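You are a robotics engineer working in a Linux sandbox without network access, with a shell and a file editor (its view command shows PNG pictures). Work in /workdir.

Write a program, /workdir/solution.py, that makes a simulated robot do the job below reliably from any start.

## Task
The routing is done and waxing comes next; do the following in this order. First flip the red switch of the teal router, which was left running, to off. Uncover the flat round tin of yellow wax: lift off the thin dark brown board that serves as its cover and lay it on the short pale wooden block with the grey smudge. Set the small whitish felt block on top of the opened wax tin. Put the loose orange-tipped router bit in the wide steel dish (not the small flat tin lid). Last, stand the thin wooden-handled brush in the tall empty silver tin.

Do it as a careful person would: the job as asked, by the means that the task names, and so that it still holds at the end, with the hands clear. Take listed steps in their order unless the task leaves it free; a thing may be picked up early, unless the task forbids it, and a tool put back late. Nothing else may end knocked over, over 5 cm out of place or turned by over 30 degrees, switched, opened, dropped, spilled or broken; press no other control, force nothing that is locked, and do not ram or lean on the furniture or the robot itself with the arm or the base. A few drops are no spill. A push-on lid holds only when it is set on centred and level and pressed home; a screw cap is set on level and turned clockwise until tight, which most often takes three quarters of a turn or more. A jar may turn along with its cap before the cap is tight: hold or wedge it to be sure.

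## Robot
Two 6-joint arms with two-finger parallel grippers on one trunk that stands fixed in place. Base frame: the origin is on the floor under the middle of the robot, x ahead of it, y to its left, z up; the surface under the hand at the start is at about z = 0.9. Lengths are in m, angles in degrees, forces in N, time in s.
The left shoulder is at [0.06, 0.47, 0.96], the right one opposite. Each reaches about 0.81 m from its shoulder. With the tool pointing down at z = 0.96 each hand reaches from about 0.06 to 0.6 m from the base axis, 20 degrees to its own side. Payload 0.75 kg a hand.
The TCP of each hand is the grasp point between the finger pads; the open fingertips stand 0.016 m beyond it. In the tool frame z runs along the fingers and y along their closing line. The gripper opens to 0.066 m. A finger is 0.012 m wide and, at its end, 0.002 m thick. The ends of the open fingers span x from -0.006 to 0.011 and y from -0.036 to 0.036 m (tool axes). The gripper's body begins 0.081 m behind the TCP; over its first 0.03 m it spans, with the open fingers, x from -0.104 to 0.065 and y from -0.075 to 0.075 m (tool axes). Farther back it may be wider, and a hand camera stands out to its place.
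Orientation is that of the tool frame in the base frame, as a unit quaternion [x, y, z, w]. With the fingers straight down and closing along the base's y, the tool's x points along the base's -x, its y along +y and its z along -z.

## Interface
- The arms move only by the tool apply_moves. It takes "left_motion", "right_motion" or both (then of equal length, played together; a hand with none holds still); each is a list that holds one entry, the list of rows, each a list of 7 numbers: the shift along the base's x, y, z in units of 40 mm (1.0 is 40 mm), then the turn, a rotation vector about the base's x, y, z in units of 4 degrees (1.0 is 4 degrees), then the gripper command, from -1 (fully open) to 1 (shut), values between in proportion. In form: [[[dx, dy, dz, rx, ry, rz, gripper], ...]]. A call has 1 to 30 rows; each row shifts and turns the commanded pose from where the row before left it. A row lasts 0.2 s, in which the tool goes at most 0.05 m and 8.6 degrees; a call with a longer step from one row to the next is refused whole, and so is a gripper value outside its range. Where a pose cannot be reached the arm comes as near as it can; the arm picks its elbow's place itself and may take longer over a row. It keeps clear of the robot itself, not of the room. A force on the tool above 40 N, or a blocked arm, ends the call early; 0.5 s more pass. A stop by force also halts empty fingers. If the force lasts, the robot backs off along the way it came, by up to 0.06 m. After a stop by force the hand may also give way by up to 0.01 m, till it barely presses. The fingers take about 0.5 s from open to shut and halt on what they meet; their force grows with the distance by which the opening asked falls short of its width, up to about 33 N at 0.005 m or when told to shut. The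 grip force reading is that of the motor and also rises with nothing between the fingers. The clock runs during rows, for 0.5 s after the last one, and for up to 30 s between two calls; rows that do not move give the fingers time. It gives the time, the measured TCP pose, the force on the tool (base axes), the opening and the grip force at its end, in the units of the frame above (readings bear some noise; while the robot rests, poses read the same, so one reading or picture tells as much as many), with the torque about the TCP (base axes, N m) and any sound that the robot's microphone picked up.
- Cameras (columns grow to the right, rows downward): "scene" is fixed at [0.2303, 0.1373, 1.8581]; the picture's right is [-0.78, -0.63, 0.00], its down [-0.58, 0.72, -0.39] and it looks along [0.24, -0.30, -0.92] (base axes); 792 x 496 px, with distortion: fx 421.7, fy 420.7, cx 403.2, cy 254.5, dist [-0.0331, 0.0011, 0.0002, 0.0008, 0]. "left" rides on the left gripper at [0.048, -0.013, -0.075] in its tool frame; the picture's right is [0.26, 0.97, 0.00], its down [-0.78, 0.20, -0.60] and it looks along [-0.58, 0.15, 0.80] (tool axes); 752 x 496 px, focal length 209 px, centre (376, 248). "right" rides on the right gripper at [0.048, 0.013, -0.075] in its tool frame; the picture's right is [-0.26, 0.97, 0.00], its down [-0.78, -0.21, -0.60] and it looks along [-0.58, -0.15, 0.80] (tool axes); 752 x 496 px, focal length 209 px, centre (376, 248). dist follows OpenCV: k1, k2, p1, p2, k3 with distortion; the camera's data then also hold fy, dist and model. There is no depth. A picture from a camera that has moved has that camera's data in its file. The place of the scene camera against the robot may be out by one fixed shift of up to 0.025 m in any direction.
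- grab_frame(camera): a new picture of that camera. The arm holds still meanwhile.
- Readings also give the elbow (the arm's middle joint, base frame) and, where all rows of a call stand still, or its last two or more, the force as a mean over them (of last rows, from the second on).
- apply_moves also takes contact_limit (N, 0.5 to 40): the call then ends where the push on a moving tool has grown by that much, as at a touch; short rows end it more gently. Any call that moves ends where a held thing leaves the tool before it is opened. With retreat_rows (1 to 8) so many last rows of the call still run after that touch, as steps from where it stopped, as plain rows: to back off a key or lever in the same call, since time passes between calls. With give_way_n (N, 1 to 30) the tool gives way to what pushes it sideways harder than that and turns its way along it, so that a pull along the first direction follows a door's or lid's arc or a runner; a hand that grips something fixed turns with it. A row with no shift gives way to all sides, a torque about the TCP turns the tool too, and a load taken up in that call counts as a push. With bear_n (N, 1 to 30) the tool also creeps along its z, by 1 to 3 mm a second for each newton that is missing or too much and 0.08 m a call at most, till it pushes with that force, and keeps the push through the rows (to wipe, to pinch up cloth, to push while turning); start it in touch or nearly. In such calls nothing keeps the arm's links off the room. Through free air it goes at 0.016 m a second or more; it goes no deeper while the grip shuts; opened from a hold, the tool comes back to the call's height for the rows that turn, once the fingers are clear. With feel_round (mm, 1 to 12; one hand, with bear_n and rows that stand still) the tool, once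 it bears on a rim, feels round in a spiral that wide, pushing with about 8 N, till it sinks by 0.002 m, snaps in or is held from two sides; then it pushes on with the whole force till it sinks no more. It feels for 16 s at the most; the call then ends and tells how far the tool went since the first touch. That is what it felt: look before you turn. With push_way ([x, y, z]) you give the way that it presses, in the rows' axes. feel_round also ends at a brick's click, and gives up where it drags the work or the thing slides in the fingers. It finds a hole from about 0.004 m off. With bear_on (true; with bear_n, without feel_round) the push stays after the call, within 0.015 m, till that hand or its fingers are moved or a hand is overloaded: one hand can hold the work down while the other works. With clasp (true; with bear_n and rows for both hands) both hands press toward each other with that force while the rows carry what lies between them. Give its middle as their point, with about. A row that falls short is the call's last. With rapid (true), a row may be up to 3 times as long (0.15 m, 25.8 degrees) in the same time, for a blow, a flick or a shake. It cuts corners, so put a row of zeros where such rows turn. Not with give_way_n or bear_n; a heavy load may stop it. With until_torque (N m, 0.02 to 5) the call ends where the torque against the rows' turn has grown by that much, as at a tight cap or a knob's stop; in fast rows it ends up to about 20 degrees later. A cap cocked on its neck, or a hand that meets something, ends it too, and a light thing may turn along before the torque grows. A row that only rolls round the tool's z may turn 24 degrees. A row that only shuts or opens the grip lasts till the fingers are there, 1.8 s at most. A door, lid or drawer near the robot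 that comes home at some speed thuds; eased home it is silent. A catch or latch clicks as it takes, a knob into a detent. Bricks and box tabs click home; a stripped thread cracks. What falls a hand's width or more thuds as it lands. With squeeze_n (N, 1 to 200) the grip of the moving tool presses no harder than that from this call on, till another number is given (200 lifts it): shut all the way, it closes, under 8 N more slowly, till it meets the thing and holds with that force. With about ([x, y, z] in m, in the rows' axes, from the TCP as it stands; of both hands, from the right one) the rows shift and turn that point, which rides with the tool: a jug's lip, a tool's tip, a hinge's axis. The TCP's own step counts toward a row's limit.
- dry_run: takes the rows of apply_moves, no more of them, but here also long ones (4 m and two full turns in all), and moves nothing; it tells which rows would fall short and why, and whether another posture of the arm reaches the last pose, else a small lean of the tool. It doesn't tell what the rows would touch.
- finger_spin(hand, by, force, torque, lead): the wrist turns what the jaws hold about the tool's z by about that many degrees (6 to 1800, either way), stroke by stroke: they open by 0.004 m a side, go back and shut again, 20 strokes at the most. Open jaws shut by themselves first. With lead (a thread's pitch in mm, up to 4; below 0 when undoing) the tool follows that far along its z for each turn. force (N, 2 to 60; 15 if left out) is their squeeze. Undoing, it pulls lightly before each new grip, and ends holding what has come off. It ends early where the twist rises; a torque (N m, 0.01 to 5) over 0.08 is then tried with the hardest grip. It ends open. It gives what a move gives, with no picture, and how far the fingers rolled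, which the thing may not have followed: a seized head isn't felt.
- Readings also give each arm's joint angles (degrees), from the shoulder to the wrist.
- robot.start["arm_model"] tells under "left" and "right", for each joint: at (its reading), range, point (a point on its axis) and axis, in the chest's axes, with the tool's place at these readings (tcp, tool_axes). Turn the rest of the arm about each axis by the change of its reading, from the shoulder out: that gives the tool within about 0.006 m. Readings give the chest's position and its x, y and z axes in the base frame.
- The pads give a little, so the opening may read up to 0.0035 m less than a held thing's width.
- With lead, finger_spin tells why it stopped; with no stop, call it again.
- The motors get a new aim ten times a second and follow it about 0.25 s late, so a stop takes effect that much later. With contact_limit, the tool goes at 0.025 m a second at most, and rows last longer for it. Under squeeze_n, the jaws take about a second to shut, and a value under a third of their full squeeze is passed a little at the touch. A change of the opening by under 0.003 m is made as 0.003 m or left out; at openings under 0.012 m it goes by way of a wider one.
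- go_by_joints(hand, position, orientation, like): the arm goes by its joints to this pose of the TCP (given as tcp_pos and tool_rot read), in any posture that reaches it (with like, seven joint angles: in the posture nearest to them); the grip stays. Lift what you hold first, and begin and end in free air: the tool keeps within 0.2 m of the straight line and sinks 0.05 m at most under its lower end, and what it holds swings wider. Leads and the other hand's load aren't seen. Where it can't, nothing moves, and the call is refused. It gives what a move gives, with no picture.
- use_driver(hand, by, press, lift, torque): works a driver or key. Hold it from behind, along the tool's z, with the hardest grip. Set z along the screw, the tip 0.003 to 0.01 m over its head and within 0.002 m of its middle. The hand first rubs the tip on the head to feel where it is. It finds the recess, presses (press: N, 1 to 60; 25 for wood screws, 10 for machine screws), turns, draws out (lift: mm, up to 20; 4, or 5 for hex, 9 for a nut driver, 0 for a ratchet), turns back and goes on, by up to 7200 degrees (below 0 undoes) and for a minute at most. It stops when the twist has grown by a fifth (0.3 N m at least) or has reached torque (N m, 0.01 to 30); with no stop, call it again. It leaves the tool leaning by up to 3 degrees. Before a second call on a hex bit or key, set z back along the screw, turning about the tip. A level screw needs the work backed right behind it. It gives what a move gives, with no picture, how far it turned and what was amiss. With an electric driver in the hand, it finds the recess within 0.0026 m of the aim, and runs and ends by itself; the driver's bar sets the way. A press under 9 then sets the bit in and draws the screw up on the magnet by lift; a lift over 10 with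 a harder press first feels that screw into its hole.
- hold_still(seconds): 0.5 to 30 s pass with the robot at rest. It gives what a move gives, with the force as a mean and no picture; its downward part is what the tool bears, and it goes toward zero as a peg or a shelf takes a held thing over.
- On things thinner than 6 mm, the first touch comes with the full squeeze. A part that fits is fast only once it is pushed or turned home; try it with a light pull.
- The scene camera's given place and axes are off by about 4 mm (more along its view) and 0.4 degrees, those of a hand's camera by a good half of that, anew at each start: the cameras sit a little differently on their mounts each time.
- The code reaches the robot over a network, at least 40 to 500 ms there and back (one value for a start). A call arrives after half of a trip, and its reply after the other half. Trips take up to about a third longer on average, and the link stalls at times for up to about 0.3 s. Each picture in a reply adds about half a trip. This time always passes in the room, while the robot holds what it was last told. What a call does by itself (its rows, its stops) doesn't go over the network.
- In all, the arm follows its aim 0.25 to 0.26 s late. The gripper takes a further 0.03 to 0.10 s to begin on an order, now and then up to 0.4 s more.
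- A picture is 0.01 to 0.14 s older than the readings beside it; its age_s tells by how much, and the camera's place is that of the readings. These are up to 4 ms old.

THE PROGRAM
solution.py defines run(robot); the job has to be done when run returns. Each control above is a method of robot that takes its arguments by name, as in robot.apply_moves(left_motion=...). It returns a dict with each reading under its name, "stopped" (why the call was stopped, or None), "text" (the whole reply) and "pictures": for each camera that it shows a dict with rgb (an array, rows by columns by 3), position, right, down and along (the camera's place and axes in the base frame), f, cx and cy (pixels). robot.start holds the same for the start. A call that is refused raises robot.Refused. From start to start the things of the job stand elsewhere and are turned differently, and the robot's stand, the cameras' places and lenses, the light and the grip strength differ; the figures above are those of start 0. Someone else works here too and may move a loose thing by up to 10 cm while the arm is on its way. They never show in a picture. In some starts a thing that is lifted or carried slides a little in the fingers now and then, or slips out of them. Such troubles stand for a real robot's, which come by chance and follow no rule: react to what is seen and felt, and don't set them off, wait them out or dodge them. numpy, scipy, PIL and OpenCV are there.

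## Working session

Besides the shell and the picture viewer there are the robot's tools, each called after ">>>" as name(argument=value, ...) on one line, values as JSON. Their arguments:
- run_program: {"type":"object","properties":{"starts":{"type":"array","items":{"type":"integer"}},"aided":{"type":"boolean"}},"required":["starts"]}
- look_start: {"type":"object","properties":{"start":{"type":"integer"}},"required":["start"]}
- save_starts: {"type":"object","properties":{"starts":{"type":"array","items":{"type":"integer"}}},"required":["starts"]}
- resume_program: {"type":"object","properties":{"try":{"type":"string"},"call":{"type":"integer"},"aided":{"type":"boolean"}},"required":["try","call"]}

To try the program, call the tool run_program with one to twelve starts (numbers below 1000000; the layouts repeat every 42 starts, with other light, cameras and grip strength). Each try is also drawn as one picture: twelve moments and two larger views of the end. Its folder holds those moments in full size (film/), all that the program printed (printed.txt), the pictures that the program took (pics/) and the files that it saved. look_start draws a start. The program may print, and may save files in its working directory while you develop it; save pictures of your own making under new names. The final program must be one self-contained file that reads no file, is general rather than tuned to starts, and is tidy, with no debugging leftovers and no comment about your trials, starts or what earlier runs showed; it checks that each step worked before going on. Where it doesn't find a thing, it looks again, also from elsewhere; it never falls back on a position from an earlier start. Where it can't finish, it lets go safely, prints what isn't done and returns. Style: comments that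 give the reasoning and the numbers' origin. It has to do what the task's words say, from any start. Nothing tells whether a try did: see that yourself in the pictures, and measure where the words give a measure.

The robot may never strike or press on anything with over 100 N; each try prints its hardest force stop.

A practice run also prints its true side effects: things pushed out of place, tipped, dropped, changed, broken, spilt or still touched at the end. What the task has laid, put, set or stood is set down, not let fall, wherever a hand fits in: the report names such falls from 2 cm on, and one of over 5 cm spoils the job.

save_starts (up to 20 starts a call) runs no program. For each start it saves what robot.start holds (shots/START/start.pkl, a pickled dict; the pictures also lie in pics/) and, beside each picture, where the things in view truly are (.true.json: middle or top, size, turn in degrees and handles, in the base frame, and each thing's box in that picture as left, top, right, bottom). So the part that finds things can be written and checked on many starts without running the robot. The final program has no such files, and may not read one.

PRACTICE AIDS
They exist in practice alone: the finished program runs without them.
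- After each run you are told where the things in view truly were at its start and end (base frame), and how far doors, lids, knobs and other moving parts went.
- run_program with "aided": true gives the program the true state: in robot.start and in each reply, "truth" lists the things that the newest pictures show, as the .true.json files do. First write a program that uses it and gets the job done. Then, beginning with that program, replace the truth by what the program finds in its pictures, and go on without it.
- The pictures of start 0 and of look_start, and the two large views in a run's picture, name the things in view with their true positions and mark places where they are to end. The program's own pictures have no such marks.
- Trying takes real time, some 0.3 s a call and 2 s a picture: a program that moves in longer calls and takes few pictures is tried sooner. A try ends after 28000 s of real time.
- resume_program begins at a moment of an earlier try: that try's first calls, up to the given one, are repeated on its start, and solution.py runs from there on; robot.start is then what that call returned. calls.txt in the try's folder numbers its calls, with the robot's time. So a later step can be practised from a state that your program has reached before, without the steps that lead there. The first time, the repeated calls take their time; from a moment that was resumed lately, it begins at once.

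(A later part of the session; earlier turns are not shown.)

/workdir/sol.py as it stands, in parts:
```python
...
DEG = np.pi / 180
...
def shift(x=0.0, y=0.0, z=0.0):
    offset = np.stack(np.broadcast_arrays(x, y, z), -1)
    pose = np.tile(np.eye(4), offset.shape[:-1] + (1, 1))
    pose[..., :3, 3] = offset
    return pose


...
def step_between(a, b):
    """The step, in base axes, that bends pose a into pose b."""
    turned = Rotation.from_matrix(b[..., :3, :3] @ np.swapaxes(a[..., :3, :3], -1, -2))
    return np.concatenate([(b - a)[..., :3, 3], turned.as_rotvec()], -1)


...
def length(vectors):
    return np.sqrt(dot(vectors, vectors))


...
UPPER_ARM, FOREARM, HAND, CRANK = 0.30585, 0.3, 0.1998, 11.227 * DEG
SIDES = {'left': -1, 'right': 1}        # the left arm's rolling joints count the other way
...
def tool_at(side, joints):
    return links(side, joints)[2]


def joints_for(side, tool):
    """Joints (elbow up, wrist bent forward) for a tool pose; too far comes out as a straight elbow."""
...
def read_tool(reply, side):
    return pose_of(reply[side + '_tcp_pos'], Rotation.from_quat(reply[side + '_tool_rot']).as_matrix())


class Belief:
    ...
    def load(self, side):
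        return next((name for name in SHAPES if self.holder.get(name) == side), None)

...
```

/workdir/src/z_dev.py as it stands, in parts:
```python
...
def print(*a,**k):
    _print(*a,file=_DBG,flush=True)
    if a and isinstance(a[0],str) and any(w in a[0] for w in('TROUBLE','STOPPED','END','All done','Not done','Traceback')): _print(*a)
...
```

```bash
cd /workdir && cut -c1-230 runs/009_start1/dbg.txt | head -90
```

```text
  0   route left gap 40 0.0s
  1   route right gap 40 0.0s
  3 t8 look scene 10.6s  router 0.63/1.0 mv99 e board 0.86/1.0 mv99 e[-10  13   0] wax tin 0.76/0.6 mv99 e[-10  13   0] block 0.77/1.0 mv99 e[-8 15  0] dish 0.77/1.0 mv99 e[-11   9   0] tall tin 0.83/1.0 mv99 e[-8  9  0] bit 0.77/
  3   route left gap 40 0.1s
  5 t24 look left 0.3s  router 0.55/0.5 mv6 e[-3 15  0] board 0.85/0.8 mv7 e[-4 16  0] wax tin 0.77/0.5 mv5 e[-5 14  0] block 0.77/0.6 mv5 e[-3 17  0] 
  5   route left gap 40 0.1s
  6   route right gap 40 0.1s
  8 t34 look right 0.2s  dish 0.71/0.5 mv5 e[-1  8  0] tall tin 0.68/0.2 mv6 e[3 9 1] brush 0.76/0.4 mv5 e[-3 10  0] felt 0.77/0.5 mv6 e[-1 12  0] 
  8   route right gap 40 0.1s
 10 t38 look scene 0.3s  router 0.63/1.0 mv1 e board 0.86/1.0 mv0 e[-1 13  0] wax tin 0.74/0.6 mv2 e[-2 12  0] block 0.77/1.0 mv1 e[ 0 15  0] dish 0.77/1.0 mv0 e[0 8 0] tall tin 0.84/1.0 mv1 e[3 9 1] bit 0.78/1.0 mv3 e[ 1 12  0] b
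 10 flip  right cost 0.2 az 0 tilt 65 q [ 62  42  47 -62  65 -13] into None leg [ -4   0 -26] 0.0s
 10   route right gap 31 0.2s
 12 t46 look right 0.2s  router 0.56/0.9 mv3 e[ 1 11  0] 
 12 flip  right cost 0.3 az -0 tilt 65 q [ 62  41  48 -62  65 -13] into None leg [ -4   0 -26] 0.0s
 13   shut 0.0
 14   reach x1 miss 2.9 [-0.3 -1.4 -2.1] F [-12.2, -21.6, -5.0]
 15 t50 look right 0.2s  router 0.56/0.7 mv1 e[ 1 10  1] 
 17   reach x2 miss 1.5 [ 0.9 -0.9  0.2] F [-13.5, -24.8, -5.5]
 18   reach x1 miss 12.4 [ 1.1 -1.1 11.2] F [6.6, 11.5, 7.4]
   TEXT 20 ['heard: click']
 23   reach x1 miss 1.6 [ 1.  -0.1  0.4] F [10.5, 22.8, 1.7]
 25 t66 look right 0.2s  router 0.57/0.9 mv1 e[ 1 10  1] 
 25   route right gap 19 0.2s
 28 t79 look scene 0.4s  board 0.87/1.0 mv1 e[-2 11  0] wax tin 0.75/0.6 mv2 e[-1 10  0] block 0.77/1.0 mv0 e[-1 15  0] tall tin 0.83/1.0 mv0 e[7 9 1] bit 0.78/1.0 mv1 e[ 3 10  0] felt 0.76/1.0 mv1 e[ 1 11 -1] 
 28 pick board left cost 1.0 az -89 tilt 24 q [ 22  17  92  25  63 -77] into block leg [ 0  0 62] 0.1s
 28   route left gap 40 0.1s
 30 t85 look left 0.3s  board 0.82/1.0 mv2 e[ 0 11  0] 
 30 pick board left cost 1.2 az -89 tilt 24 q [ 22  18  92  25  63 -77] into block leg [ 0  0 62] 0.1s
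 32   reach x2 miss 2.0 [-1.1 -0.2 -1.1] F [19.9, -7.8, 1.7]
 33 t90 look left 0.3s  board 0.79/1.0 mv1 e[-1 12  1] 
 35   reach x2 miss 1.7 [ 0.6 -0.8  0.8] F [11.7, -4.3, 11.6]
 36   shut 48.8
 37   reach x1 miss 6.6 [-2.2  1.6 -5.4] F [-0.1, -0.4, -11.0]
 38   reach x1 miss 2.2 [ 1.1 -0.5  1.3] F [5.8, -1.5, -5.4]
 39 t100 look left 0.2s  board 0.73/0.9 mv5 e[ 1 10  1] 
 39 leave  left cost 0.3 az -29 tilt 24 q [ 10  49  40   8  68 -21] into block leg [-18  10  58] 0.0s
 39   route left gap 36 0.1s
 41 t104 look left 0.2s  board 0.75/0.9 mv2 e[ 1 12  2] block 0.78/0.7 mv1 e[ 0 13  0] 
 41 leave  left cost 0.4 az -29 tilt 24 q [ 10  49  40   8  68 -21] into block leg [-18  10  58] 0.0s
 41   route left gap 28 0.1s
 43 t107 look left 0.2s  board 0.79/0.9 mv1 e[-1 13  0] block 0.57/0.3 mv1 e[-1 13  0] 
 43 leave  left cost 0.3 az -28 tilt 24 q [ 10  48  42   8  67 -21] into block leg [-18  10  58] 0.0s
 43   reach x0 miss 4.0 [ 1.7 -2.8  1.8] F 
 45   reach x2 miss 3.8 [-2.6  0.7 -1.4] F [37.9, -4.7, 2.5]
   STOPPED 46 stopped in row 2 (left hand): the force on the tool passed its limit at 40 N (the readings are from after the stop); the commanded pose is now the measured one
   TEXT 46 ['stops so far: 1, the hardest at 40 N', 'stopped in row 2 (left hand): the force on the tool passed its limit at 40 N (the readings are from after the stop); the commanded pose is now the measured one']
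 46 TROUBLE stopped in row 2 (left hand): the force on the tool passed its limit at 40 N (the readings are from after the stop); the commanded pose is now the measured one
Trouble: stopped in row 2 (left hand): the force on the tool passed its limit at 40 N (the readings are from after the stop); the commanded pose is now the measured one
 46   route left gap 10 0.2s
   TEXT 47 ['stops so far: 1, the hardest at 40 N']
   TEXT 48 ['stops so far: 1, the hardest at 40 N']
 49 t123 look scene 0.3s  board 0.71/0.7 mv3 e[-7 12  3] wax tin 0.79/1.0 mv4 e[-4  9 -1] block 0.77/1.0 mv1 e[-1 13  0] tall tin 0.83/1.0 mv0 e[8 6 1] bit 0.76/1.0 mv2 e[4 7 0] felt 0.76/1.0 mv1 e[ 1  9 -1] 
 50 t123 look left 0.2s  board 0.74/0.9 mv3 e[-6 12  1] 
 50 leave  left cost 0.3 az -28 tilt 25 q [ 10  48  41   8  67 -21] into block leg [-18  10  57] 0.0s
 50   route left gap 40 0.1s
   TEXT 51 ['stops so far: 1, the hardest at 40 N']
 52 t130 look left 0.2s  board 0.76/0.9 mv3 e[ 2 11  0] block 0.78/0.7 mv3 e[ 0 11  0] 
 52 leave  left cost 0.5 az -29 tilt 24 q [ 10  49  40   8  68 -21] into block leg [-18  10  58] 0.0s
 52   route left gap 28 0.1s
   TEXT 53 ['stops so far: 1, the hardest at 40 N']
 54 t133 look left 0.2s  board 0.79/0.9 mv2 e[ 0 11  0] block 0.58/0.3 mv1 e[-1 11  0] 
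 54 leave  left cost 0.3 az -28 tilt 24 q [ 10  48  41   8  67 -21] into block leg [-18  10  58] 0.0s
   STOPPED 55 stopped in row 4 (left hand): the force on the tool passed its limit at 40 N (the readings are from after the stop); the commanded pose is now the measured one
   TEXT 55 ['stops so far: 2, the hardest at 40 N', 'stopped in row 4 (left hand): the force on the tool passed its limit at 40 N (the readings are from after the stop); the commanded pose is now the measured one']
 55 TROUBLE stopped in row 4 (left hand): the force on the tool passed its limit at 40 N (the readings are from after the stop); the commanded pose is now the measured one
Trouble: stopped in row 4 (left hand): the force on the tool passed its limit at 40 N (the readings are from after the stop); the commanded pose is now the measured one
 55   route left gap 32 0.2s
   TEXT 56 ['stops so far: 2, the hardest at 40 N']
 57 t140 look scene 0.3s  board 0.73/0.7 mv3 e[-6 11  4] wax tin 0.79/1.0 mv2 e[-2  9 -1] block 0.77/1.0 mv2 e[ 0 13  0] tall tin 0.83/1.0 mv0 e[8 6 1] bit 0.77/1.0 mv1 e[4 8 0] felt 0.75/1.0 mv0 e[ 2  9 -1] 
 58 t140 look left 0.2s  board 0.72/0.9 mv2 e[-5 11  2] 
 58 leave  left cost 0.3 az -28 tilt 25 q [ 10  49  41   8  67 -21] into block leg [-18  10  57] 0.0s
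 58   route left gap 40 0.1s
   TEXT 59 ['stops so far: 2, the hardest at 40 N']
 60 t146 look left 0.2s  board 0.76/0.9 mv2 e[ 1 12  1] block 0.77/0.7 mv1 e[-1 13  0] 
 60 leave  left cost 0.4 az -28 tilt 24 q [ 10  49  40   8  68 -21] into block leg [-18  10  58] 0.0s
 60   route left gap 28 0.1s
   TEXT 61 ['stops so far: 2, the hardest at 40 N']
 62 t149 look left 0.2s  board 0.79/0.9 mv1 e[-1 13  0] block 0.58/0.3 mv1 e[-1 14  0] 
 62 leave  left cost 0.3 az -28 tilt 24 q [ 10  48  42   8  67 -21] into block leg [-18  10  58] 0.0s
 62   reach x0 miss 3.1 [-0.3 -0.9 -2.3] F 
   TEXT 63 ['stops so far: 2, the hardest at 40 N']
 63   reach x1 miss 2.3 [0.8 0.7 1.8] F [-27.5, 4.9, -4.1]
   STOPPED 64 stopped in row 4 (left hand): the force on the tool passed its limit at 40 N (the readings are from after the stop); the commanded pose is now the measured one
   TEXT 64 ['stops so far: 3, the hardest at 40 N', 'stopped in row 4 (left hand): the force on the tool passed its limit at 40 N (the readings are from after the stop); the commanded pose is now the measured one']
 64 TROUBLE stopped in row 4 (left hand): the force on the tool passed its limit at 40 N (the readings are from after the stop); the commanded pose is now the measured one
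Trouble: stopped in row 4 (left hand): the force on the tool passed its limit at 40 N (the readings are from after the stop); the commanded pose is now the measured one
 64   route left gap 2 0.3s
   STOPPED 65 stopped in row 7 (left hand): the force on the tool passed its limit at 40 N (the readings are from after the stop); the commanded pose is now the measured one
   TEXT 65 ['stops so far: 4, the hardest at 40 N', 'stopped in row 7 (left hand): the force on the tool passed its limit at 40 N (the readings are from after the stop); the commanded pose is now the measured one']
 65 TROUBLE stopped in row 7 (left hand): the force on the tool passed its limit at 40 N (the readings are from after the stop); the commanded pose is now the measured one
```

```bash
cd /workdir && cut -c1-230 runs/009_start0/dbg.txt | head -70; echo ======; cut -c1-230 runs/009_start4/dbg.txt | sed -n 20,70p
```

```text
  0   route left gap 40 0.0s
  1   route right gap 40 0.0s
  3 t8 look scene 10.4s  router 0.64/1.0 mv99 e board 0.90/1.0 mv99 e[-9 10  0] wax tin 0.59/0.5 mv99 e[-10  10   0] block 0.81/1.0 mv99 e[-7 12  0] dish 0.71/1.0 mv99 e[-9  3  0] tall tin 0.69/1.0 mv99 e[-5  4  0] bit 0.56/1.0 mv
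  3   route left gap 40 0.1s
  5 t23 look left 0.3s  router 0.53/0.6 mv16 e[-13  -6   0] board 0.83/0.7 mv16 e[-14  -4   0] wax tin 0.86/0.4 mv19 e[-16  -5   0] block 0.87/0.4 mv16 e[-13  -3   0] tall tin? 0.39/1.0 mv16 e[-10 -10   0] felt 0.74/1.0 mv16 e[-13
  5   route left gap 40 0.1s
  6   route right gap 40 0.1s
  8 t32 look right 0.3s  router 0.68/0.4 mv12 e[-7 -1  0] dish 0.62/0.6 mv12 e[-4 -5  0] tall tin 0.66/0.4 mv12 e[-2 -2  0] bit?! 0.26/0.7 mv10 e[-7 -4  0] brush 0.79/1.0 mv11 e[-6 -3  0] 
  8   route right gap 40 0.1s
 10 t36 look scene 0.5s  router 0.63/1.0 mv4 e board 0.90/1.0 mv0 e[-8  2  0] wax tin 0.57/0.6 mv1 e[-9  1  0] 
 10 flip  right cost 0.2 az 0 tilt 65 q [ 60  28  72 -67  58  -4] into None leg [ -4   0 -26] 0.0s
 10   route right gap 35 0.1s
 12 t43 look right 0.2s  router 0.54/0.9 mv6 e[-4  4  0] 
 12 flip  right cost 0.6 az -1 tilt 65 q [ 60  30  69 -66  60  -4] into None leg [ -4   0 -26] 0.0s
 13   shut 0.0
 14   reach x1 miss 1.9 [-0.8 -1.1  1. ] F [-11.4, -18.7, -4.0]
 15 t46 look right 0.2s  router 0.51/0.7 mv2 e[-5  6  0] 
 16   reach x1 miss 1.4 [-0.1  0.9  0.7] F [-12.7, -18.8, -3.7]
   TEXT 17 ['heard: click']
 17   reach x1 miss 6.2 [0.6 0.4 5.8] F [1.2, 3.8, 7.9]
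 20   reach x1 miss 5.8 [ 1.6 -0.9 -4.4] F [10.9, 21.0, 0.2]
 22 t56 look right 0.3s  router 0.55/0.9 mv1 e[-5  5  0] 
 22   route right gap 19 0.2s
 25 t68 look scene 0.5s  board 0.90/1.0 mv1 e[-6  8  0] wax tin 0.57/0.6 mv0 e[-7  8  0] block 0.81/1.0 mv0 e[-4  9  0] felt 0.65/0.9 mv0 e[-4  7  0] 
 25 pick board left cost 1.0 az -90 tilt 24 q [ 29  21  86  24  62 -70] into block leg [ 0  0 62] 0.1s
 25   route left gap 40 0.1s
 27 t74 look left 0.3s  board 0.87/1.0 mv1 e[-6  8  0] 
 27 pick board left cost 1.1 az -90 tilt 24 q [ 30  21  86  24  62 -70] into block leg [ 0  0 62] 0.1s
 28   reach x1 miss 1.3 [ 0.8 -0.   0.9] F [4.3, -1.7, 6.4]
 29 t76 look left 0.3s  board 0.88/1.0 mv0 e[-6  8  1] 
 30   reach x1 miss 2.0 [1.4 0.3 1.3] F [3.8, -0.9, 8.4]
 31   shut 48.8
 32   reach x1 miss 4.2 [-1.7  0.7 -3.4] F [-2.1, 1.3, -10.3]
 33   reach x1 miss 1.0 [-0.1  0.3  0.5] F [-1.6, 0.8, -9.8]
 34 t83 look left 0.2s  board 0.81/0.9 mv2 e[-6  9  1] 
 34 leave  left cost 0.2 az -20 tilt 24 q [27 44 48 -3 63  7] into block leg [ 0  0 62] 0.0s
 34   route left gap 40 0.1s
 36 t87 look left 0.2s  board 0.80/0.9 mv2 e[-7  9  1] block 0.80/0.9 mv2 e[-7  8  0] 
 36 leave  left cost 0.3 az -19 tilt 24 q [27 44 49 -4 63  8] into block leg [ 0  0 62] 0.0s
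 36   route left gap 40 0.1s
 38 t89 look left 0.2s  board 0.81/0.9 mv3 e[-6  8  0] block 0.69/0.2 mv1 e[-7  7  0] 
 38 leave  left cost 0.3 az -19 tilt 24 q [27 44 48 -4 63  8] into block leg [ 0  0 62] 0.0s
 38   reach x0 miss 2.1 [-1.2 -1.1  0.1] F 
   STOPPED 39 stopped in row 4 (left hand): the force on the tool passed its limit at 40 N (the readings are from after the stop); the commanded pose is now the measured one
   TEXT 39 ['stops so far: 1, the hardest at 40 N', 'stopped in row 4 (left hand): the force on the tool passed its limit at 40 N (the readings are from after the stop); the commanded pose is now the measured one']
 39 TROUBLE stopped in row 4 (left hand): the force on the tool passed its limit at 40 N (the readings are from after the stop); the commanded pose is now the measured one
Trouble: stopped in row 4 (left hand): the force on the tool passed its limit at 40 N (the readings are from after the stop); the commanded pose is now the measured one
 39   route left gap 40 0.2s
   TEXT 40 ['stops so far: 1, the hardest at 40 N']
 41 t96 look scene 0.4s  wax tin 0.81/1.0 mv2 e[-9  6  0] block 0.80/1.0 mv1 e[-6  8  1] 
 42 t96 look left 0.1s  board 0.71/0.9 mv1 e[-9  4  0] 
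 42 leave  left cost 0.2 az -19 tilt 25 q [27 44 48 -4 63  8] into block leg [ 0  0 62] 0.0s
 42   route left gap 40 0.1s
   TEXT 43 ['stops so far: 1, the hardest at 40 N']
 44 t101 look left 0.2s  board 0.79/0.9 mv1 e[-8  8  0] block 0.80/0.8 mv2 e[-8  7  1] 
 44 leave  left cost 0.3 az -20 tilt 25 q [27 44 49 -4 63  8] into block leg [ 0  0 62] 0.0s
 44   route left gap 40 0.1s
   TEXT 45 ['stops so far: 1, the hardest at 40 N']
 46 t103 look left 0.2s  board 0.80/0.9 mv3 e[-7  7  1] block 0.71/0.2 mv1 e[-7  7  1] 
 46 leave  left cost 0.3 az -18 tilt 25 q [27 44 48 -4 63  9] into block leg [ 0  0 62] 0.0s
 46   reach x0 miss 2.7 [-1.6 -1.5  0.8] F 
   STOPPED 47 stopped in row 4 (left hand): the force on the tool passed its limit at 40 N (the readings are from after the stop); the commanded pose is now the measured one
   TEXT 47 ['stops so far: 2, the hardest at 40 N', 'stopped in row 4 (left hand): the force on the tool passed its limit at 40 N (the readings are from after the stop); the commanded pose is now the measured one']
 47 TROUBLE stopped in row 4 (left hand): the force on the tool passed its limit at 40 N (the readings are from after the stop); the commanded pose is now the measured one
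Trouble: stopped in row 4 (left hand): the force on the tool passed its limit at 40 N (the readings are from after the stop); the commanded pose is now the measured one
 47   route left gap 40 0.1s
   TEXT 48 ['stops so far: 2, the hardest at 40 N']
 49 t110 look scene 0.4s  wax tin 0.81/1.0 mv1 e[-9  5  0] block 0.80/1.0 mv1 e[-6  7  1] 
 50 t110 look left 0.1s  board 0.71/0.9 mv1 e[-9  4  1] 
 50 leave  left cost 0.2 az -19 tilt 25 q [27 44 48 -4 63  8] into block leg [ 0  0 62] 0.0s
======
 18   reach x1 miss 9.0 [ 0.5 -1.2  8.1] F [1.3, -4.3, 8.2]
 21   reach x1 miss 6.8 [ 0.5  2.  -5.4] F [12.1, -19.7, 0.4]
 23 t58 look left 0.3s  router 0.61/0.9 mv2 e[ 6 -2  1] 
 23   route left gap 22 0.1s
 25 t64 look scene 0.3s  board 0.88/1.0 mv0 e[7 1 0] block 0.73/0.8 mv0 e[9 0 0] dish 0.83/1.0 mv1 e[ 5 -7  0] tall tin 0.79/1.0 mv1 e[ 7 -6  0] 
 25 pick board left cost 1.8 az -90 tilt 24 q [ 15  25  79  25  70 -82] into block leg [ 0  0 62] 0.1s
 25   route left gap 40 0.1s
 27 t69 look left 0.3s  board 0.85/1.0 mv1 e[7 0 1] 
 27 pick board left cost 1.9 az -90 tilt 24 q [ 16  25  79  25  70 -82] into block leg [ 0  0 62] 0.1s
 28   reach x1 miss 1.5 [-0.  -0.   1.3] F [4.2, 0.5, 6.2]
 29 t71 look left 0.3s  board 0.85/1.0 mv0 e[7 0 1] 
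 31   reach x2 miss 1.9 [0.  1.2 1.1] F [-15.1, 4.7, 0.5]
 32   shut 49.0
 33   reach x1 miss 3.7 [-1.  -0.2 -3.4] F [-0.4, 0.7, -8.9]
   STOPPED 34 stopped in row 6 (left hand): the held thing left the tool; the commanded pose is now the measured one
   TEXT 34 ['stopped in row 6 (left hand): the held thing left the tool; the commanded pose is now the measured one']
 34 TROUBLE stopped in row 6 (left hand): the held thing left the tool; the commanded pose is now the measured one
Trouble: stopped in row 6 (left hand): the held thing left the tool; the commanded pose is now the measured one
 35   route left gap 40 0.1s
 37 t86 look scene 1.6s  board 0.87/1.0 mv101 e[8 0 0] block 0.74/0.8 mv1 e[9 0 0] dish 0.83/1.0 mv1 e[ 5 -9  0] tall tin 0.80/1.0 mv1 e[ 7 -7  0] 
 37 pick board left cost 2.1 az -90 tilt 24 q [ 17  26  78  24  69 100] into block leg [ 0  0 62] 0.1s
 37   route left gap 40 0.1s
 39 t92 look left 0.2s  board 0.92/1.0 mv1 e[ 7 -1  0] 
 39 pick board left cost 1.9 az -90 tilt 24 q [ 17  26  79  25  69 100] into block leg [ 0  0 62] 0.1s
 40   reach x1 miss 1.6 [ 1.4 -0.2  0.4] F [2.6, 0.8, 5.6]
 41 t94 look left 0.2s  board 0.90/1.0 mv0 e[7 0 1] 
 42   reach x1 miss 1.1 [-0.5  0.3  0.5] F [6.6, 0.4, 9.4]
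 43   shut 49.0
 44   reach x1 miss 1.8 [-0.2 -0.2 -1.3] F [-1.5, -0.3, -9.7]
   STOPPED 45 stopped in row 5 (left hand): the held thing left the tool; the commanded pose is now the measured one
   TEXT 45 ['stopped in row 5 (left hand): the held thing left the tool; the commanded pose is now the measured one']
 45 TROUBLE stopped in row 5 (left hand): the held thing left the tool; the commanded pose is now the measured one
Trouble: stopped in row 5 (left hand): the held thing left the tool; the commanded pose is now the measured one
 46   route left gap 40 0.1s
 48 t107 look scene 1.7s  board 0.86/1.0 mv101 e[7 0 0] block 0.74/0.8 mv1 e[9 0 0] dish 0.83/1.0 mv0 e[ 5 -9  0] tall tin 0.76/1.0 mv0 e[ 7 -7  0] 
 48 pick board left cost 2.0 az -91 tilt 24 q [15 25 81 25 70 96] into block leg [ 0  0 62] 0.1s
 48   route left gap 40 0.1s
 50 t112 look left 0.3s  board 0.92/1.0 mv1 e[7 0 0] 
 50 pick board left cost 1.8 az -90 tilt 24 q [15 25 81 25 70 96] into block leg [ 0  0 62] 0.1s
 51   reach x1 miss 1.1 [-0.1 -0.3  1. ] F [3.8, 0.7, 6.3]
 52 t114 look left 0.2s  board 0.91/0.9 mv0 e[7 0 1] 
 53   reach x1 miss 0.9 [ 0.   0.  -0.6] F [4.3, -0.3, 5.8]
 54   shut 49.0
 55   reach x1 miss 2.0 [-0.5  0.4 -1.5] F [-1.0, 0.1, -8.7]
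 56   reach x1 miss 0.9 [-0.4 -0.5 -0.1] F [-0.4, 0.1, -9.4]
 57 t121 look left 0.2s  board 0.87/0.7 mv3 e[7 0 0] 
 57 leave  left cost 0.9 az -56 tilt 24 q [ 18  44  50  16  68 138] into block leg [ 0  0 62] 0.0s
 57   route left gap 34 0.1s
 59 t124 look left 0.3s  board 0.87/0.7 mv1 e[6 0 2] block 0.80/0.8 mv1 e[ 8 -1  0] 
 59 leave  left cost 1.1 az -55 tilt 24 q [ 18  44  50  15  68 138] into block leg [ 0  0 62] 0.0s
 59   route left gap 33 0.2s
```

View /workdir/runs/009_start1/film.png

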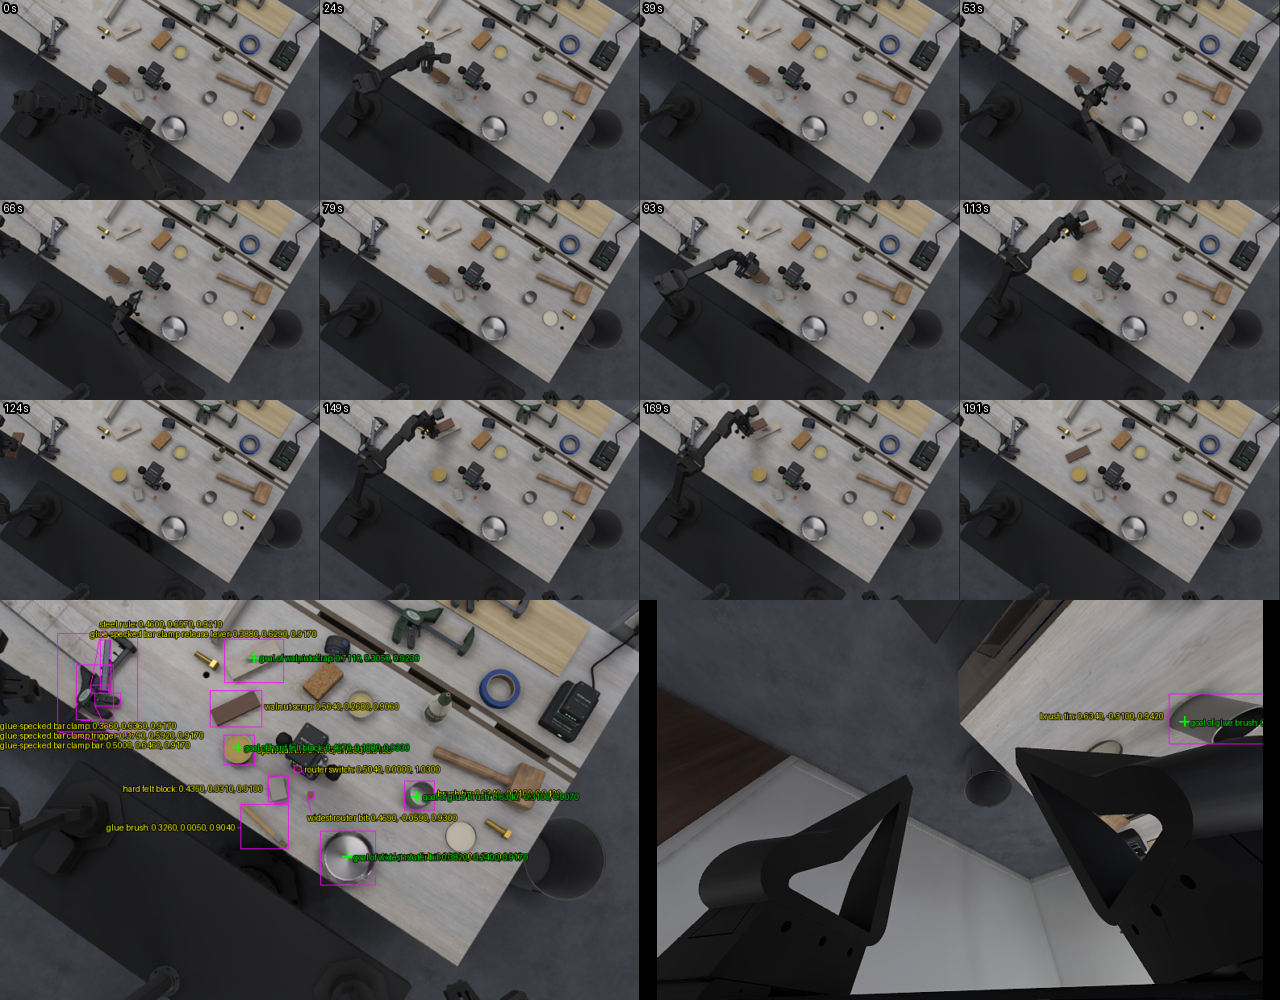

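```bash
cd /workdir && cat jl.py; cat > ft.py <<'E'
import sys,pickle,glob
from sol import *
np.set_printoptions(precision=2,suppress=True,linewidth=200)
def jac(side,q):
    T=tool_at(side,q); return np.array([step_between(T,tool_at(side,q+1e-6*e))/1e-6 for e in np.eye(6)]).T
if __name__=='__main__':
  for run in sys.argv[1:2]:
    L=[x for x in pickle.load(open(run+'/log.pkl','rb')) if x[0]=='call' and 'left_tcp_pos' in x[4]]
    prev=None
    for _,n,k,kw,r in L:
        if not int(sys.argv[2])<=n<=int(sys.argv[3]): prev=r; continue
        for side in SIDES:
            if side+'_motion' in kw:
                q=joints_for(side,read_tool(r,side)); q0=joints_for(side,read_tool(prev,side))
                w=np.r_[r[side+'_contact_force'],r[side+'_wrist_torque']]
                print(n,side[0],np.round(q/DEG).astype(int),'dq',np.round((q-q0)/DEG,1),'F',w[:3],'tau',jac(side,q).T@w,'STOP' if r['stopped'] else '')
        prev=r
E
python3 ft.py runs/009_start1 0 75
```

```text
import sys,pickle,glob
from sol import *
np.set_printoptions(precision=2,suppress=True,linewidth=220)
def moves(run):
    log=pickle.load(open(run+'/log.pkl','rb')); st=log[0][4]
    cmd={s:read_tool(st,s) for s in SIDES}; meas={s:joints_for(s,cmd[s]) for s in SIDES}; out=[]
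    for e in log[1:]:
        if e[0]!='call' or e[2]!='apply_moves': continue
        _,n,k,kw,r=e
        for s in SIDES:
            m=joints_for(s,read_tool(r,s))
            if s+'_motion' in kw:
                c=[joints_for(s,cmd[s])]
                for row in kw[s+'_motion'][0]:
                    cmd[s]=bend(cmd[s],np.array(row[:6])*ROW_UNITS); c.append(joints_for(s,cmd[s]))
                out.append(dict(n=n,side=s,c=np.array(c)/DEG,m0=meas[s]/DEG,m=m/DEG,r=r))
            meas[s]=m
        if r['stopped']: break
    return out
if __name__=='__main__':
    for o in moves(sys.argv[1]):
        if int(sys.argv[2])<=o['n']<=int(sys.argv[3]):
            dc=o['c'][-1]-o['c'][0]; dm=o['m']-o['m0']; ld=o['c'][-1]-o['m']
            print('%3d %s %2d'%(o['n'],o['side'][0],len(o['c'])-1),' | '.join('%6.2f %6.2f %5.2f'%(dc[j],dm[j],ld[j]) for j in range(5)),np.round(o['m'][1:3]))
1 l [-34 -18  81   0 111  -5] dq [-93.9 -30.4  29.2  -0.4  -5.4 -64.3] F [12.1  5.5 13.3] tau [ 0.52  0.03 -4.42  0.34 -2.67  0.06] 
2 r [-34 -19  81   0 112  -5] dq [-93.8 -29.9  27.5  -0.4  -4.4 -64. ] F [ 9.8 -4.9 13.3] tau [ 0.3  -0.29 -4.11  0.15 -2.1   0.07] 
4 l [ 30  29  48   0 103 -30] dq [ 64.4  46.8 -32.9   0.5  -8.1 -25.1] F [-22.9  13.8 -10.5] tau [-0.31  2.37  6.56 -0.11  5.34  0.04] 
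6 l [-35 -18  81   5 109  -2] dq [-64.8 -47.2  32.9   5.3   6.1  27.9] F [11.6  6.4 13.4] tau [ 0.06 -0.49 -5.    0.28 -3.3   0.02] 
7 r [ 31  29  49   0 103   1] dq [ 65.6  47.5 -32.4   0.5  -8.5   5.7] F [-21.5 -13.8 -11. ] tau [-0.29  2.94  6.8  -0.21  5.24 -0.03] 
9 r [-36 -18  80   1 114  -4] dq [-66.8 -46.8  30.8   0.5  11.2  -5.4] F [ 9.6 -5.1 10.6] tau [ 0.26 -0.12 -3.79  0.16 -2.54  0.06] 
11 r [ 68  35  54 -62  74 -10] dq [103.1  53.2 -25.5 -62.5 -40.4  -5.9] F [10.6 27.9  5.6] tau [ 5.29  0.73 -4.35 -0.67 -5.58 -0.01] 
13 r [ 68  35  54 -62  74 -10] dq [-0.  -0.  -0.   0.2  0.1 -0. ] F [ 6.7 14.1  0.5] tau [ 2.27  1.58 -1.61 -0.24 -3.09  0.  ] 
14 r [ 64  37  54 -62  70 -10] dq [-3.6  2.2 -0.8 -0.2 -3.6 -0. ] F [-12.2 -21.6  -5. ] tau [-3.57  0.33  4.23  1.02  5.07  0.05] 
16 r [ 61  40  51 -62  67 -11] dq [-2.6  2.8 -2.3  0.1 -3.1 -0.6] F [-14.7 -22.6  -5.4] tau [-3.42  0.81  4.69  1.06  5.34 -0.01] 
17 r [ 61  40  50 -62  67 -12] dq [-0.3  0.2 -0.8  0.3 -0.1 -0.8] F [-13.5 -24.8  -5.5] tau [-4.72  0.59  4.68  0.78  5.46 -0.07] 
18 r [ 61  39  55 -64  65  -6] dq [ 0.4 -0.8  4.7 -2.4 -1.9  5.2] F [ 6.6 11.5  7.4] tau [ 1.67 -3.21 -4.04 -1.32 -2.22  0.  ] 
19 r [ 61  39  56 -64  65  -5] dq [ 0.1  0.1  0.4 -0.3 -0.1  1. ] F [5.1 8.2 7. ] tau [ 0.92 -3.31 -3.53 -1.28 -1.52 -0.01] 
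20 r [ 61  39  56 -64  65  -5] dq [ 0.   0.   0.6 -0.1 -0.5  0.7] F [3.  5.4 5.8] tau [ 0.68 -2.92 -2.74 -0.95 -0.92  0.03] 
21 r [ 62  39  57 -66  64  -4] dq [ 0.1  0.   0.5 -1.1 -0.1  0.8] F [ 6.3 13.6 11.8] tau [ 2.68 -5.85 -5.96 -2.12 -2.6  -0.04] 
22 r [ 62  39  56 -64  65  -6] dq [-0.   0.  -0.6  1.3  0.4 -1.9] F [ -9.9 -18.7  -5.8] tau [-3.27  1.72  4.45  1.12  3.68 -0.03] 
23 r [ 68  32  63 -65  71  -3] dq [ 6.2 -7.1  6.7 -0.3  6.3  2.5] F [10.5 22.8  1.7] tau [ 3.97  1.6  -3.6  -0.64 -5.1   0.03] 
24 r [ 68  32  63 -64  71  -3] dq [-0.  -0.2  0.2  0.5 -0.  -0.1] F [ 4.7 11.4 -3.2] tau [ 2.35  2.96 -0.45  0.23 -2.63 -0.01] 
26 r [ 27  12  65 -37  90  -8] dq [-41.3 -20.3   2.5  27.   19.1  -4.3] F [18.5  9.1  8.6] tau [ 2.62 -0.15 -4.92 -0.58 -4.73 -0.02] 
27 r [-35 -19  80   0 115  -3] dq [-61.8 -30.6  14.9  37.5  24.4   4.5] F [ 8.9 -5.4 11. ] tau [ 0.11 -0.42 -4.01  0.05 -2.58  0.04] 
29 l [ 17  12  87  29  72 -74] dq [ 52.3  31.1   5.6  23.  -37.1 -72.3] F [2.  0.4 6.3] tau [-0.52 -2.53 -2.28  0.33 -0.32  0.01] 
31 l [ 21  15  90  30  66 -74] dq [ 3.5  3.2  2.9  1.1 -6.7 -0. ] F [ 4.1 -0.2  7.4] tau [-0.74 -3.02 -3.09  0.43 -0.61 -0.04] 
32 l [ 20  15  90  29  66 -74] dq [-0.3 -0.2  0.4 -0.1  0.5 -0. ] F [19.9 -7.8  1.7] tau [-1.79 -0.28 -5.92  0.77 -4.19  0.07] 
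34 l [ 22  17  91  30  62 -75] dq [ 1.4  2.3  1.3  0.7 -4.4 -0.5] F [ 4.5 -1.1  6.4] tau [-0.51 -2.7  -3.01  0.44 -0.7  -0.05] 
35 l [ 22  17  92  31  61 -75] dq [-0.1 -0.   0.4  0.5 -0.4 -0.5] F [11.7 -4.3 11.6] tau [-0.96 -4.9  -6.56  1.16 -2.01 -0.  ] 
36 l [ 22  17  92  31  61 -75] dq [ 0.  -0.   0.1  0.1 -0.2  0. ] F [ 4.9 -2.1  7.1] tau [-0.2  -2.92 -3.33  0.7  -0.7   0.01] 
37 l [ 22  17  91  30  63 -74] dq [ 0.1 -0.6 -0.5 -1.1  1.6  0.8] F [ -0.1  -0.4 -11. ] tau [ 0.01  4.86  3.28 -0.79 -0.09  0.03] 
38 l [ 22  14  83  28  72 -70] dq [ 0.2 -2.1 -8.1 -1.7  8.8  4.9] F [ 5.8 -1.5 -5.4] tau [-0.77  3.1   0.74 -0.4  -0.78  0.01] 
40 l [23 36 45  8 73 -4] dq [  1.   21.3 -38.5 -20.4   1.5  65.3] F [-28.3  12.3  -9.6] tau [ 0.69  3.67  7.97 -0.09  6.71 -0.04] 
42 l [  9  42  40  13  72 -19] dq [-13.8   6.8  -4.8   5.5  -0.7 -14.7] F [-25.5   3.6  -5.8] tau [ 1.38  2.59  5.82 -0.08  5.23  0.  ] 
44 l [  9  48  39  13  68 -19] dq [ 0.2  5.8 -1.5  0.  -4.6 -0.2] F [14.2 -2.1  6.3] tau [-0.67 -3.79 -4.36  0.2  -2.76  0.02] 
45 l [  9  48  39  13  69 -19] dq [ 0.2 -0.3  0.5 -0.3  1.   0.6] F [37.9 -4.7  2.5] tau [-2.64 -1.92 -7.24 -0.2  -7.31  0.02] 
46 l [  9  48  40  13  68 -19] dq [-0.  -0.2  0.7  0.4 -0.4 -0.2] F [-0.1 -0.5  0.1] tau [ 0.29 -0.2  -0.17  0.03 -0.13 -0.02] STOP
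47 l [ -4  17  52  10  92 -13] dq [-13.1 -30.6  12.6  -3.   23.2   5.7] F [25.8  0.5 13. ] tau [-0.36 -1.79 -6.84  0.44 -5.99 -0.01] 
48 l [-36 -18  81   5 110  -3] dq [-32.  -35.5  28.2  -5.1  18.5   9.7] F [12.   6.8 11. ] tau [ 0.08  0.2  -4.38  0.25 -3.41  0.02] 
51 l [23 36 46  7 73 -4] dq [ 58.5  54.  -34.9   2.  -37.5  -0.9] F [-28.5  11.6  -9.7] tau [ 1.04  3.92  8.18  0.04  6.75 -0.  ] 
53 l [  9  43  39  13  73 -18] dq [-13.7   7.   -6.5   5.9   0.6 -14.2] F [-34.3   4.9 -10.3] tau [ 1.77  4.53  8.23 -0.2   6.82 -0.01] 
55 l [  9  42  40  13  73 -19] dq [-0.1 -0.6  1.   0.1 -0.2 -0.3] F [-32.2   5.7 -11.3] tau [ 1.03  5.22  8.42 -0.38  6.55 -0.04] STOP
56 l [-36 -19  82   5 109  -3] dq [-44.9 -61.   42.2  -7.9  36.1  15.2] F [10.9  6.1 11.6] tau [ 0.15 -0.3  -4.53  0.42 -3.12 -0.02] 
59 l [23 36 44  8 74 -4] dq [ 58.5  55.4 -38.6   2.3 -35.3  -0.4] F [-28.8  12.5 -10.7] tau [ 0.5   4.21  8.25 -0.23  6.75  0.03] 
61 l [  9  42  42  13  71 -19] dq [-13.6   5.2  -1.3   5.3  -2.7 -15.4] F [-29.5   4.4  -6.6] tau [ 1.44  3.23  7.14 -0.17  6.24  0.02] 
63 l [  9  48  39  13  68 -19] dq [ 0.4  6.4 -3.9  0.1 -2.9  0.3] F [-27.5   4.9  -4.1] tau [ 1.09  3.05  6.34 -0.18  5.76 -0.06] 
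64 l [ 10  48  41  13  66 -19] dq [ 0.1  0.1  2.  -0.3 -1.8  0.4] F [ 7.1 -0.5  0. ] tau [-0.76 -0.03 -1.13 -0.12 -1.24  0.05] STOP
65 l [  8  48  31  12  78 -17] dq [-1.5  0.  -9.9 -0.6 11.6  1.8] F [-33.5   3.9  -9.1] tau [ 1.9   4.96  7.82 -0.03  7.26  0.04] STOP
66 l [  7  47  33  12  78 -17] dq [-0.6 -1.1  2.6 -0.3 -0.4  0.1] F [-35.4   4.3 -10.4] tau [ 1.56  5.23  8.27 -0.18  7.15 -0.01] STOP
67 l [  7  46  34  12  79 -16] dq [-0.6 -0.6  1.2 -0.2  0.9  0.4] F [-35.1   4.6 -10.1] tau [ 1.13  4.98  8.17 -0.19  7.03 -0.03] STOP
68 l [  6  45  35  12  80 -16] dq [-1.1 -1.   1.   0.1  1.1  0. ] F [-30.6   4.   -7.2] tau [ 0.58  3.67  7.02 -0.39  6.47  0.07] STOP
69 l [  5  44  38  11  80 -16] dq [-1.  -1.9  2.4 -0.6  0.7  0.4] F [-32.5   2.7  -9.4] tau [ 1.19  4.78  8.19 -0.16  6.98  0.08] STOP
71 l [  6  42  41  11  79 -16] dq [ 1.2 -1.4  2.9 -0.  -1.4  0.2] F [-32.6   3.6 -10.7] tau [ 1.03  5.09  8.45 -0.17  6.59  0.05] STOP
73 l [  7  41  41  11  80 -15] dq [ 0.7 -0.8  0.3 -0.   1.   0.4] F [-34.    3.2 -11. ] tau [ 1.73  5.02  8.69 -0.08  6.9  -0.04] STOP
75 l [ 18  16  89  11  49 -13] dq [ 11.2 -25.3  48.3   0.  -31.1   1.9] F [ 3.  -1.5  7.4] tau [ 0.22 -3.38 -3.24  0.28 -0.81  0.  ] 
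```

```bash
cd /workdir && cat > ft.py <<'E'
import sys,pickle,glob
from sol import *
np.set_printoptions(precision=2,suppress=True,linewidth=200)
def wrist(side,q): return (tool_at(side,q)@shift(z=-HAND))[:3,3]
def jw(side,q): return np.array([(wrist(side,q+1e-6*e)-wrist(side,q))/1e-6 for e in np.eye(6)[:3]]).T
def data(run):
    L=[x for x in pickle.load(open(run+'/log.pkl','rb')) if x[0]=='call' and 'left_tcp_pos' in x[4]]
    prev=None; out=[]
    for _,n,k,kw,r in L:
        for side in SIDES:
            if side+'_motion' in kw:
                q=joints_for(side,read_tool(r,side)); q0=joints_for(side,read_tool(prev,side))
                F=np.array(r[side+'_contact_force'])
                out.append((n,side,q,q-q0,F,jw(side,q).T@F,bool(r['stopped'])))
        prev=r
    return out
if __name__=='__main__':
  if len(sys.argv)>3 and sys.argv[2].isdigit():
    for n,side,q,dq,F,tau,st in data(sys.argv[1]):
        if int(sys.argv[2])<=n<=int(sys.argv[3]): print(n,side[0],np.round(q/DEG).astype(int),'dq',np.round(dq[:3]/DEG,1),'F',F,'%.0f'%length(F),'tau',tau,'STOP' if st else '')
  else:
    import matplotlib; matplotlib.use('Agg'); import matplotlib.pyplot as plt
    fig,ax=plt.subplots(2,2,figsize=(14,9)); ax=ax.ravel()
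    for run in sys.argv[1:]:
        D=data(run)
        for side,m in (('left','o'),('right','x')):
            d=[x for x in D if x[1]==side]
            if not d: continue
            q=np.array([x[2] for x in d]); tau=np.array([x[5] for x in d]); reach=UPPER_ARM*np.sin(q[:,1]+CRANK)+FOREARM*np.sin(q[:,1]+q[:,2])
            for j in range(3): ax[j].plot(reach,tau[:,j],m,ms=3,label=run[-9:]+side[0])
            ax[3].plot(q[:,2]/DEG,[length(x[4]) for x in d],m,ms=3)
    ax[0].legend(fontsize=6); plt.tight_layout(); plt.savefig('v/a.png')
E
python3 ft.py runs/009_start0 33 60; python3 -c "import matplotlib" ; python3 ft.py runs/009* runs/007*
```

```text
33 l [ 31  19  77  18  69 -61] dq [-0.1 -1.8 -7.8] F [-1.6  0.8 -9.8] 10 tau [0.07 4.01 2.98] 
35 l [18 27 52 -2 73 -1] dq [-13.8   7.8 -25. ] F [-26.2   8.2 -13.9] 31 tau [ 0.03 -1.52  2.52] 
37 l [29 46 34 -7 72 11] dq [ 11.2  19.1 -18.4] F [-31.6  17.7 -12. ] 38 tau [-0.18 -1.41  1.58] 
39 l [29 45 35 -7 72 11] dq [ 0.  -0.6  1.5] F [-30.2  17.  -10.7] 36 tau [-0.2  -1.74  1.44] STOP
40 l [-33 -18  82  -4 107  -1] dq [-61.3 -63.3  46.3] F [11.5  5.9 12.1] 18 tau [ 0.28  2.85 -1.52] 
43 l [17 26 53 -2 73 -1] dq [ 49.6  44.4 -28.3] F [-23.    7.9 -11.2] 27 tau [-0.38 -1.88  1.97] 
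45 l [29 45 34 -7 72 11] dq [ 11.7  19.4 -19.1] F [-30.3  17.6 -10.6] 37 tau [-0.44 -1.94  1.25] 
47 l [29 45 36 -7 71 11] dq [ 0.  -0.6  1.6] F [-29.5  17.  -10. ] 35 tau [-0.35 -1.99  1.3 ] STOP
48 l [-33 -19  82  -3 107  -2] dq [-61.9 -63.4  46.1] F [10.2  5.8 11.1] 16 tau [ 0.16  2.59 -1.4 ] 
51 l [17 26 53 -2 73 -1] dq [ 50.3  44.8 -28.7] F [-24.8   8.5 -11.4] 29 tau [-0.37 -2.32  1.93] 
53 l [29 46 33 -7 73 10] dq [ 11.4  20.  -20.5] F [-20.8  12.4  -6.7] 25 tau [-0.51 -1.67  0.58] 
55 l [29 46 34 -7 73 10] dq [ 0.2 -0.4  0.8] F [-17.3  10.1  -4.8] 21 tau [-0.29 -1.79  0.31] STOP
56 l [28 45 37 -7 72 10] dq [-0.7 -0.9  3.1] F [-31.   16.9 -10. ] 37 tau [-0.18 -2.05  1.42] STOP
57 l [-33 -19  82  -4 108  -2] dq [-60.9 -63.6  45.5] F [11.8  6.  11.9] 18 tau [ 0.31  3.03 -1.44] 
60 l [17 26 53 -2 73 -1] dq [ 50.3  45.  -29.2] F [-23.7   7.1 -11.6] 27 tau [ 0.16 -1.78  2.05] Traceback (most recent call last):
  File "<string>", line 1, in <module>
    import matplotlib
ModuleNotFoundError: No module named 'matplotlib'
Traceback (most recent call last):
  File "/workdir/ft.py", line 22, in <module>
    import matplotlib; matplotlib.use('Agg'); import matplotlib.pyplot as plt
    ^^^^^^^^^^^^^^^^^
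ModuleNotFoundError: No module named 'matplotlib'
```

```bash
cd /workdir && cat > ft2.py <<'E'
import sys
from ft import *
for run in sys.argv[1:]:
    try: D=data(run)
    except Exception as e: print(run,'-'); continue
    for side in SIDES:
        d=[x for x in D if x[1]==side and x[2][2]<62*DEG]
        if not d: continue
        k=np.array([length(x[4])*np.sin(x[2][2]-CRANK) for x in d]); tau=np.array([x[5] for x in d])
        print(run,side,len(d),'F*sin top',np.sort(k)[::-1][:4],'tau2',tau[:,1].min().round(1),tau[:,1].max().round(1),'tau3',tau[:,2].min().round(1),tau[:,2].max().round(1),'minJ3 %.0f'%(min(x[2][2] for x in d)/DEG),'stops',sum(x[6] for x in d))
E
python3 ft2.py runs/00[6-9]*; python3 tplan.py "range(0,40)" 2>&1 | cut -c1-200 | head -10; cat tplan.py
```

```text
runs/007_start1 left 1 F*sin top [17.71] tau2 -3.1 -3.1 tau3 1.2 1.2 minJ3 46 stops 0
runs/007_start1 right 15 F*sin top [20.32 19.58 18.27 17.74] tau2 -4.3 4.2 tau3 -3.2 2.8 minJ3 48 stops 0
runs/007_start4 left 7 F*sin top [18.55 18.17 17.55 16.19] tau2 -6.2 3.9 tau3 -4.6 2.4 minJ3 49 stops 0
runs/007_start4 right 1 F*sin top [11.65] tau2 -2.7 -2.7 tau3 0.5 0.5 minJ3 48 stops 0
runs/007_start5 left 37 F*sin top [20.77 19.29 18.49 17.43] tau2 -4.5 4.9 tau3 -3.1 2.9 minJ3 34 stops 0
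runs/007_start5 right 1 F*sin top [15.29] tau2 -2.1 -2.1 tau3 1.4 1.4 minJ3 50 stops 0
runs/008_start5 -
runs/009_start0 left 21 F*sin top [20.26 19.14 18.56 18.31] tau2 -2.6 -1.4 tau3 0.3 2.5 minJ3 32 stops 8
runs/009_start0 right 1 F*sin top [15.97] tau2 -2.0 -2.0 tau3 1.5 1.5 minJ3 49 stops 0
runs/009_start1 left 21 F*sin top [18.97 18.23 17.87 17.84] tau2 -3.0 5.2 tau3 -1.6 2.0 minJ3 31 stops 10
runs/009_start1 right 11 F*sin top [20.75 18.2  17.68 17.04] tau2 -3.9 3.5 tau3 -4.0 2.3 minJ3 49 stops 0
runs/009_start18 left 8 F*sin top [17.16 15.14 14.7  12.69] tau2 -5.3 4.9 tau3 -3.5 1.3 minJ3 40 stops 0
runs/009_start18 right 24 F*sin top [21.63 21.08 20.81 19.75] tau2 -3.0 4.6 tau3 -2.5 2.9 minJ3 43 stops 0
runs/009_start4 left 4 F*sin top [21.49 18.64 16.25 12.35] tau2 -2.8 4.6 tau3 -1.1 1.6 minJ3 35 stops 0
runs/009_start4 right 24 F*sin top [20.13 18.22 16.47 16.21] tau2 -5.2 4.5 tau3 -1.5 2.5 minJ3 32 stops 1
0 felt  pick NOWHERE 3.1s DRAG left   2.7 az    0 tilt  45 [-130.    0.    0.] 1.6s
0 felt  pick left   0.7 az -141 tilt   0 wax tin 0.4s gap 17 | leave left   0.0 az  135 tilt   0 wax tin
3 felt  pick right  8.5 az   35 tilt  41 wax tin 4.6s gap 18 | leave right  1.4 az   45 tilt  46 wax tin
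4 felt  pick left   4.5 az  -67 tilt  33 wax tin 2.2s gap 9 | leave left   0.0 az  -30 tilt  32 wax tin
13 bit   pick right  7.0 az    6 tilt  72 dish 0.4s gap 4 | leave right  0.3 az   18 tilt  18 dish
15 felt  pick left   3.6 az  -84 tilt  48 wax tin 0.9s gap 14 | leave left   0.1 az -120 tilt  48 wax tin
17 felt  pick left   6.1 az   -2 tilt  33 wax tin 2.5s gap 10 | leave left   0.0 az  -15 tilt  32 wax tin
18 brush pick right  0.4 az   28 tilt  24 bench 0.9s gap 18 | leave right  0.3 az  120 tilt  24 bench
18 brush pick right  0.3 az  -60 tilt  16 tall tin 0.1s gap 20 | leave right  0.3 az  -10 tilt  74 tall tin
19 brush pick left   0.3 az   70 tilt   0 bench 0.9s gap 24 | leave left   0.3 az  -90 tilt   0 bench
from tp import *
def desc(P,st): return 'NOWHERE' if st is NOWHERE else '%-5s %4.1f az %4.0f tilt %3.0f %s'%(st.side,st.cost,np.arctan2(st.tool[1,2],st.tool[0,2])/DEG,np.arccos(-st.tool[2,2])/DEG,st.into or np.round(st.leg*1e3))
def world(s):
    B=Belief(load(s)); T=truth(s)
    for n in T: B.put(n,T[n],RESTING_SPREAD)
    B.bare[:]=True; B.bare[:,:int((T['router'][0,3]-.26-MAP_CORNER[0])/MAP_CELL)]=False
    for side in SIDES: B.joints[side]=PARK
    return B
def sim(B,P,n,show):
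    dn=DESTINATION[n]; drags=0
    for k in range(4):
        t=time.time(); st=P.choose(n,lambda tg,into:P.pick(n,tg,into)); o=f'{n:5s} pick {desc(P,st)} {time.time()-t:.1f}s'
        if st.cost>CORNERED+4*drags and n!='bit':
            t=time.time(); d=P.drag(n); o+=f' DRAG {desc(P,d)} {time.time()-t:.1f}s'
            if d is not NOWHERE: show(o); drags+=1; B.put(n,shift(*d.leg)@B.where(n),RESTING_SPREAD); continue
        if st is NOWHERE: show(o); return
        pose=B.where(n); hand=st.tool
        if n=='bit': pose = pose @ turn('z', np.arctan2(-pose[:3, 0] @ hand[:3, 1], pose[:3, 1] @ hand[:3, 1]))
        grip=squared(inv(hand)@pose); g=P.gaps(st.side,P.joints(st.side,st.tool),GAPE[n],None,None,('bench',n,'wax tin' if n=='board' else ''))[2:].min()
        lv=P.choose(n,lambda tg,into:P.leave(st.side,n,grip,tg,into)); o+=f' gap {g*1e3:.0f} | leave {desc(P,lv)}'
        if st.cost>3.5 or k or lv.into!=dn: show(o)
        B.put(n,lv.tool@grip,RESTING_SPREAD)
        if lv.into==dn: return
if __name__=='__main__':
  for s in eval(sys.argv[1]):
    B=world(s); P=Planner(B); f=P.flip()
    if f.cost>1.5: print(s,'flip',desc(P,f))
    for n in DESTINATION: sim(B,P,n,lambda o:print(s,o,flush=True))
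```

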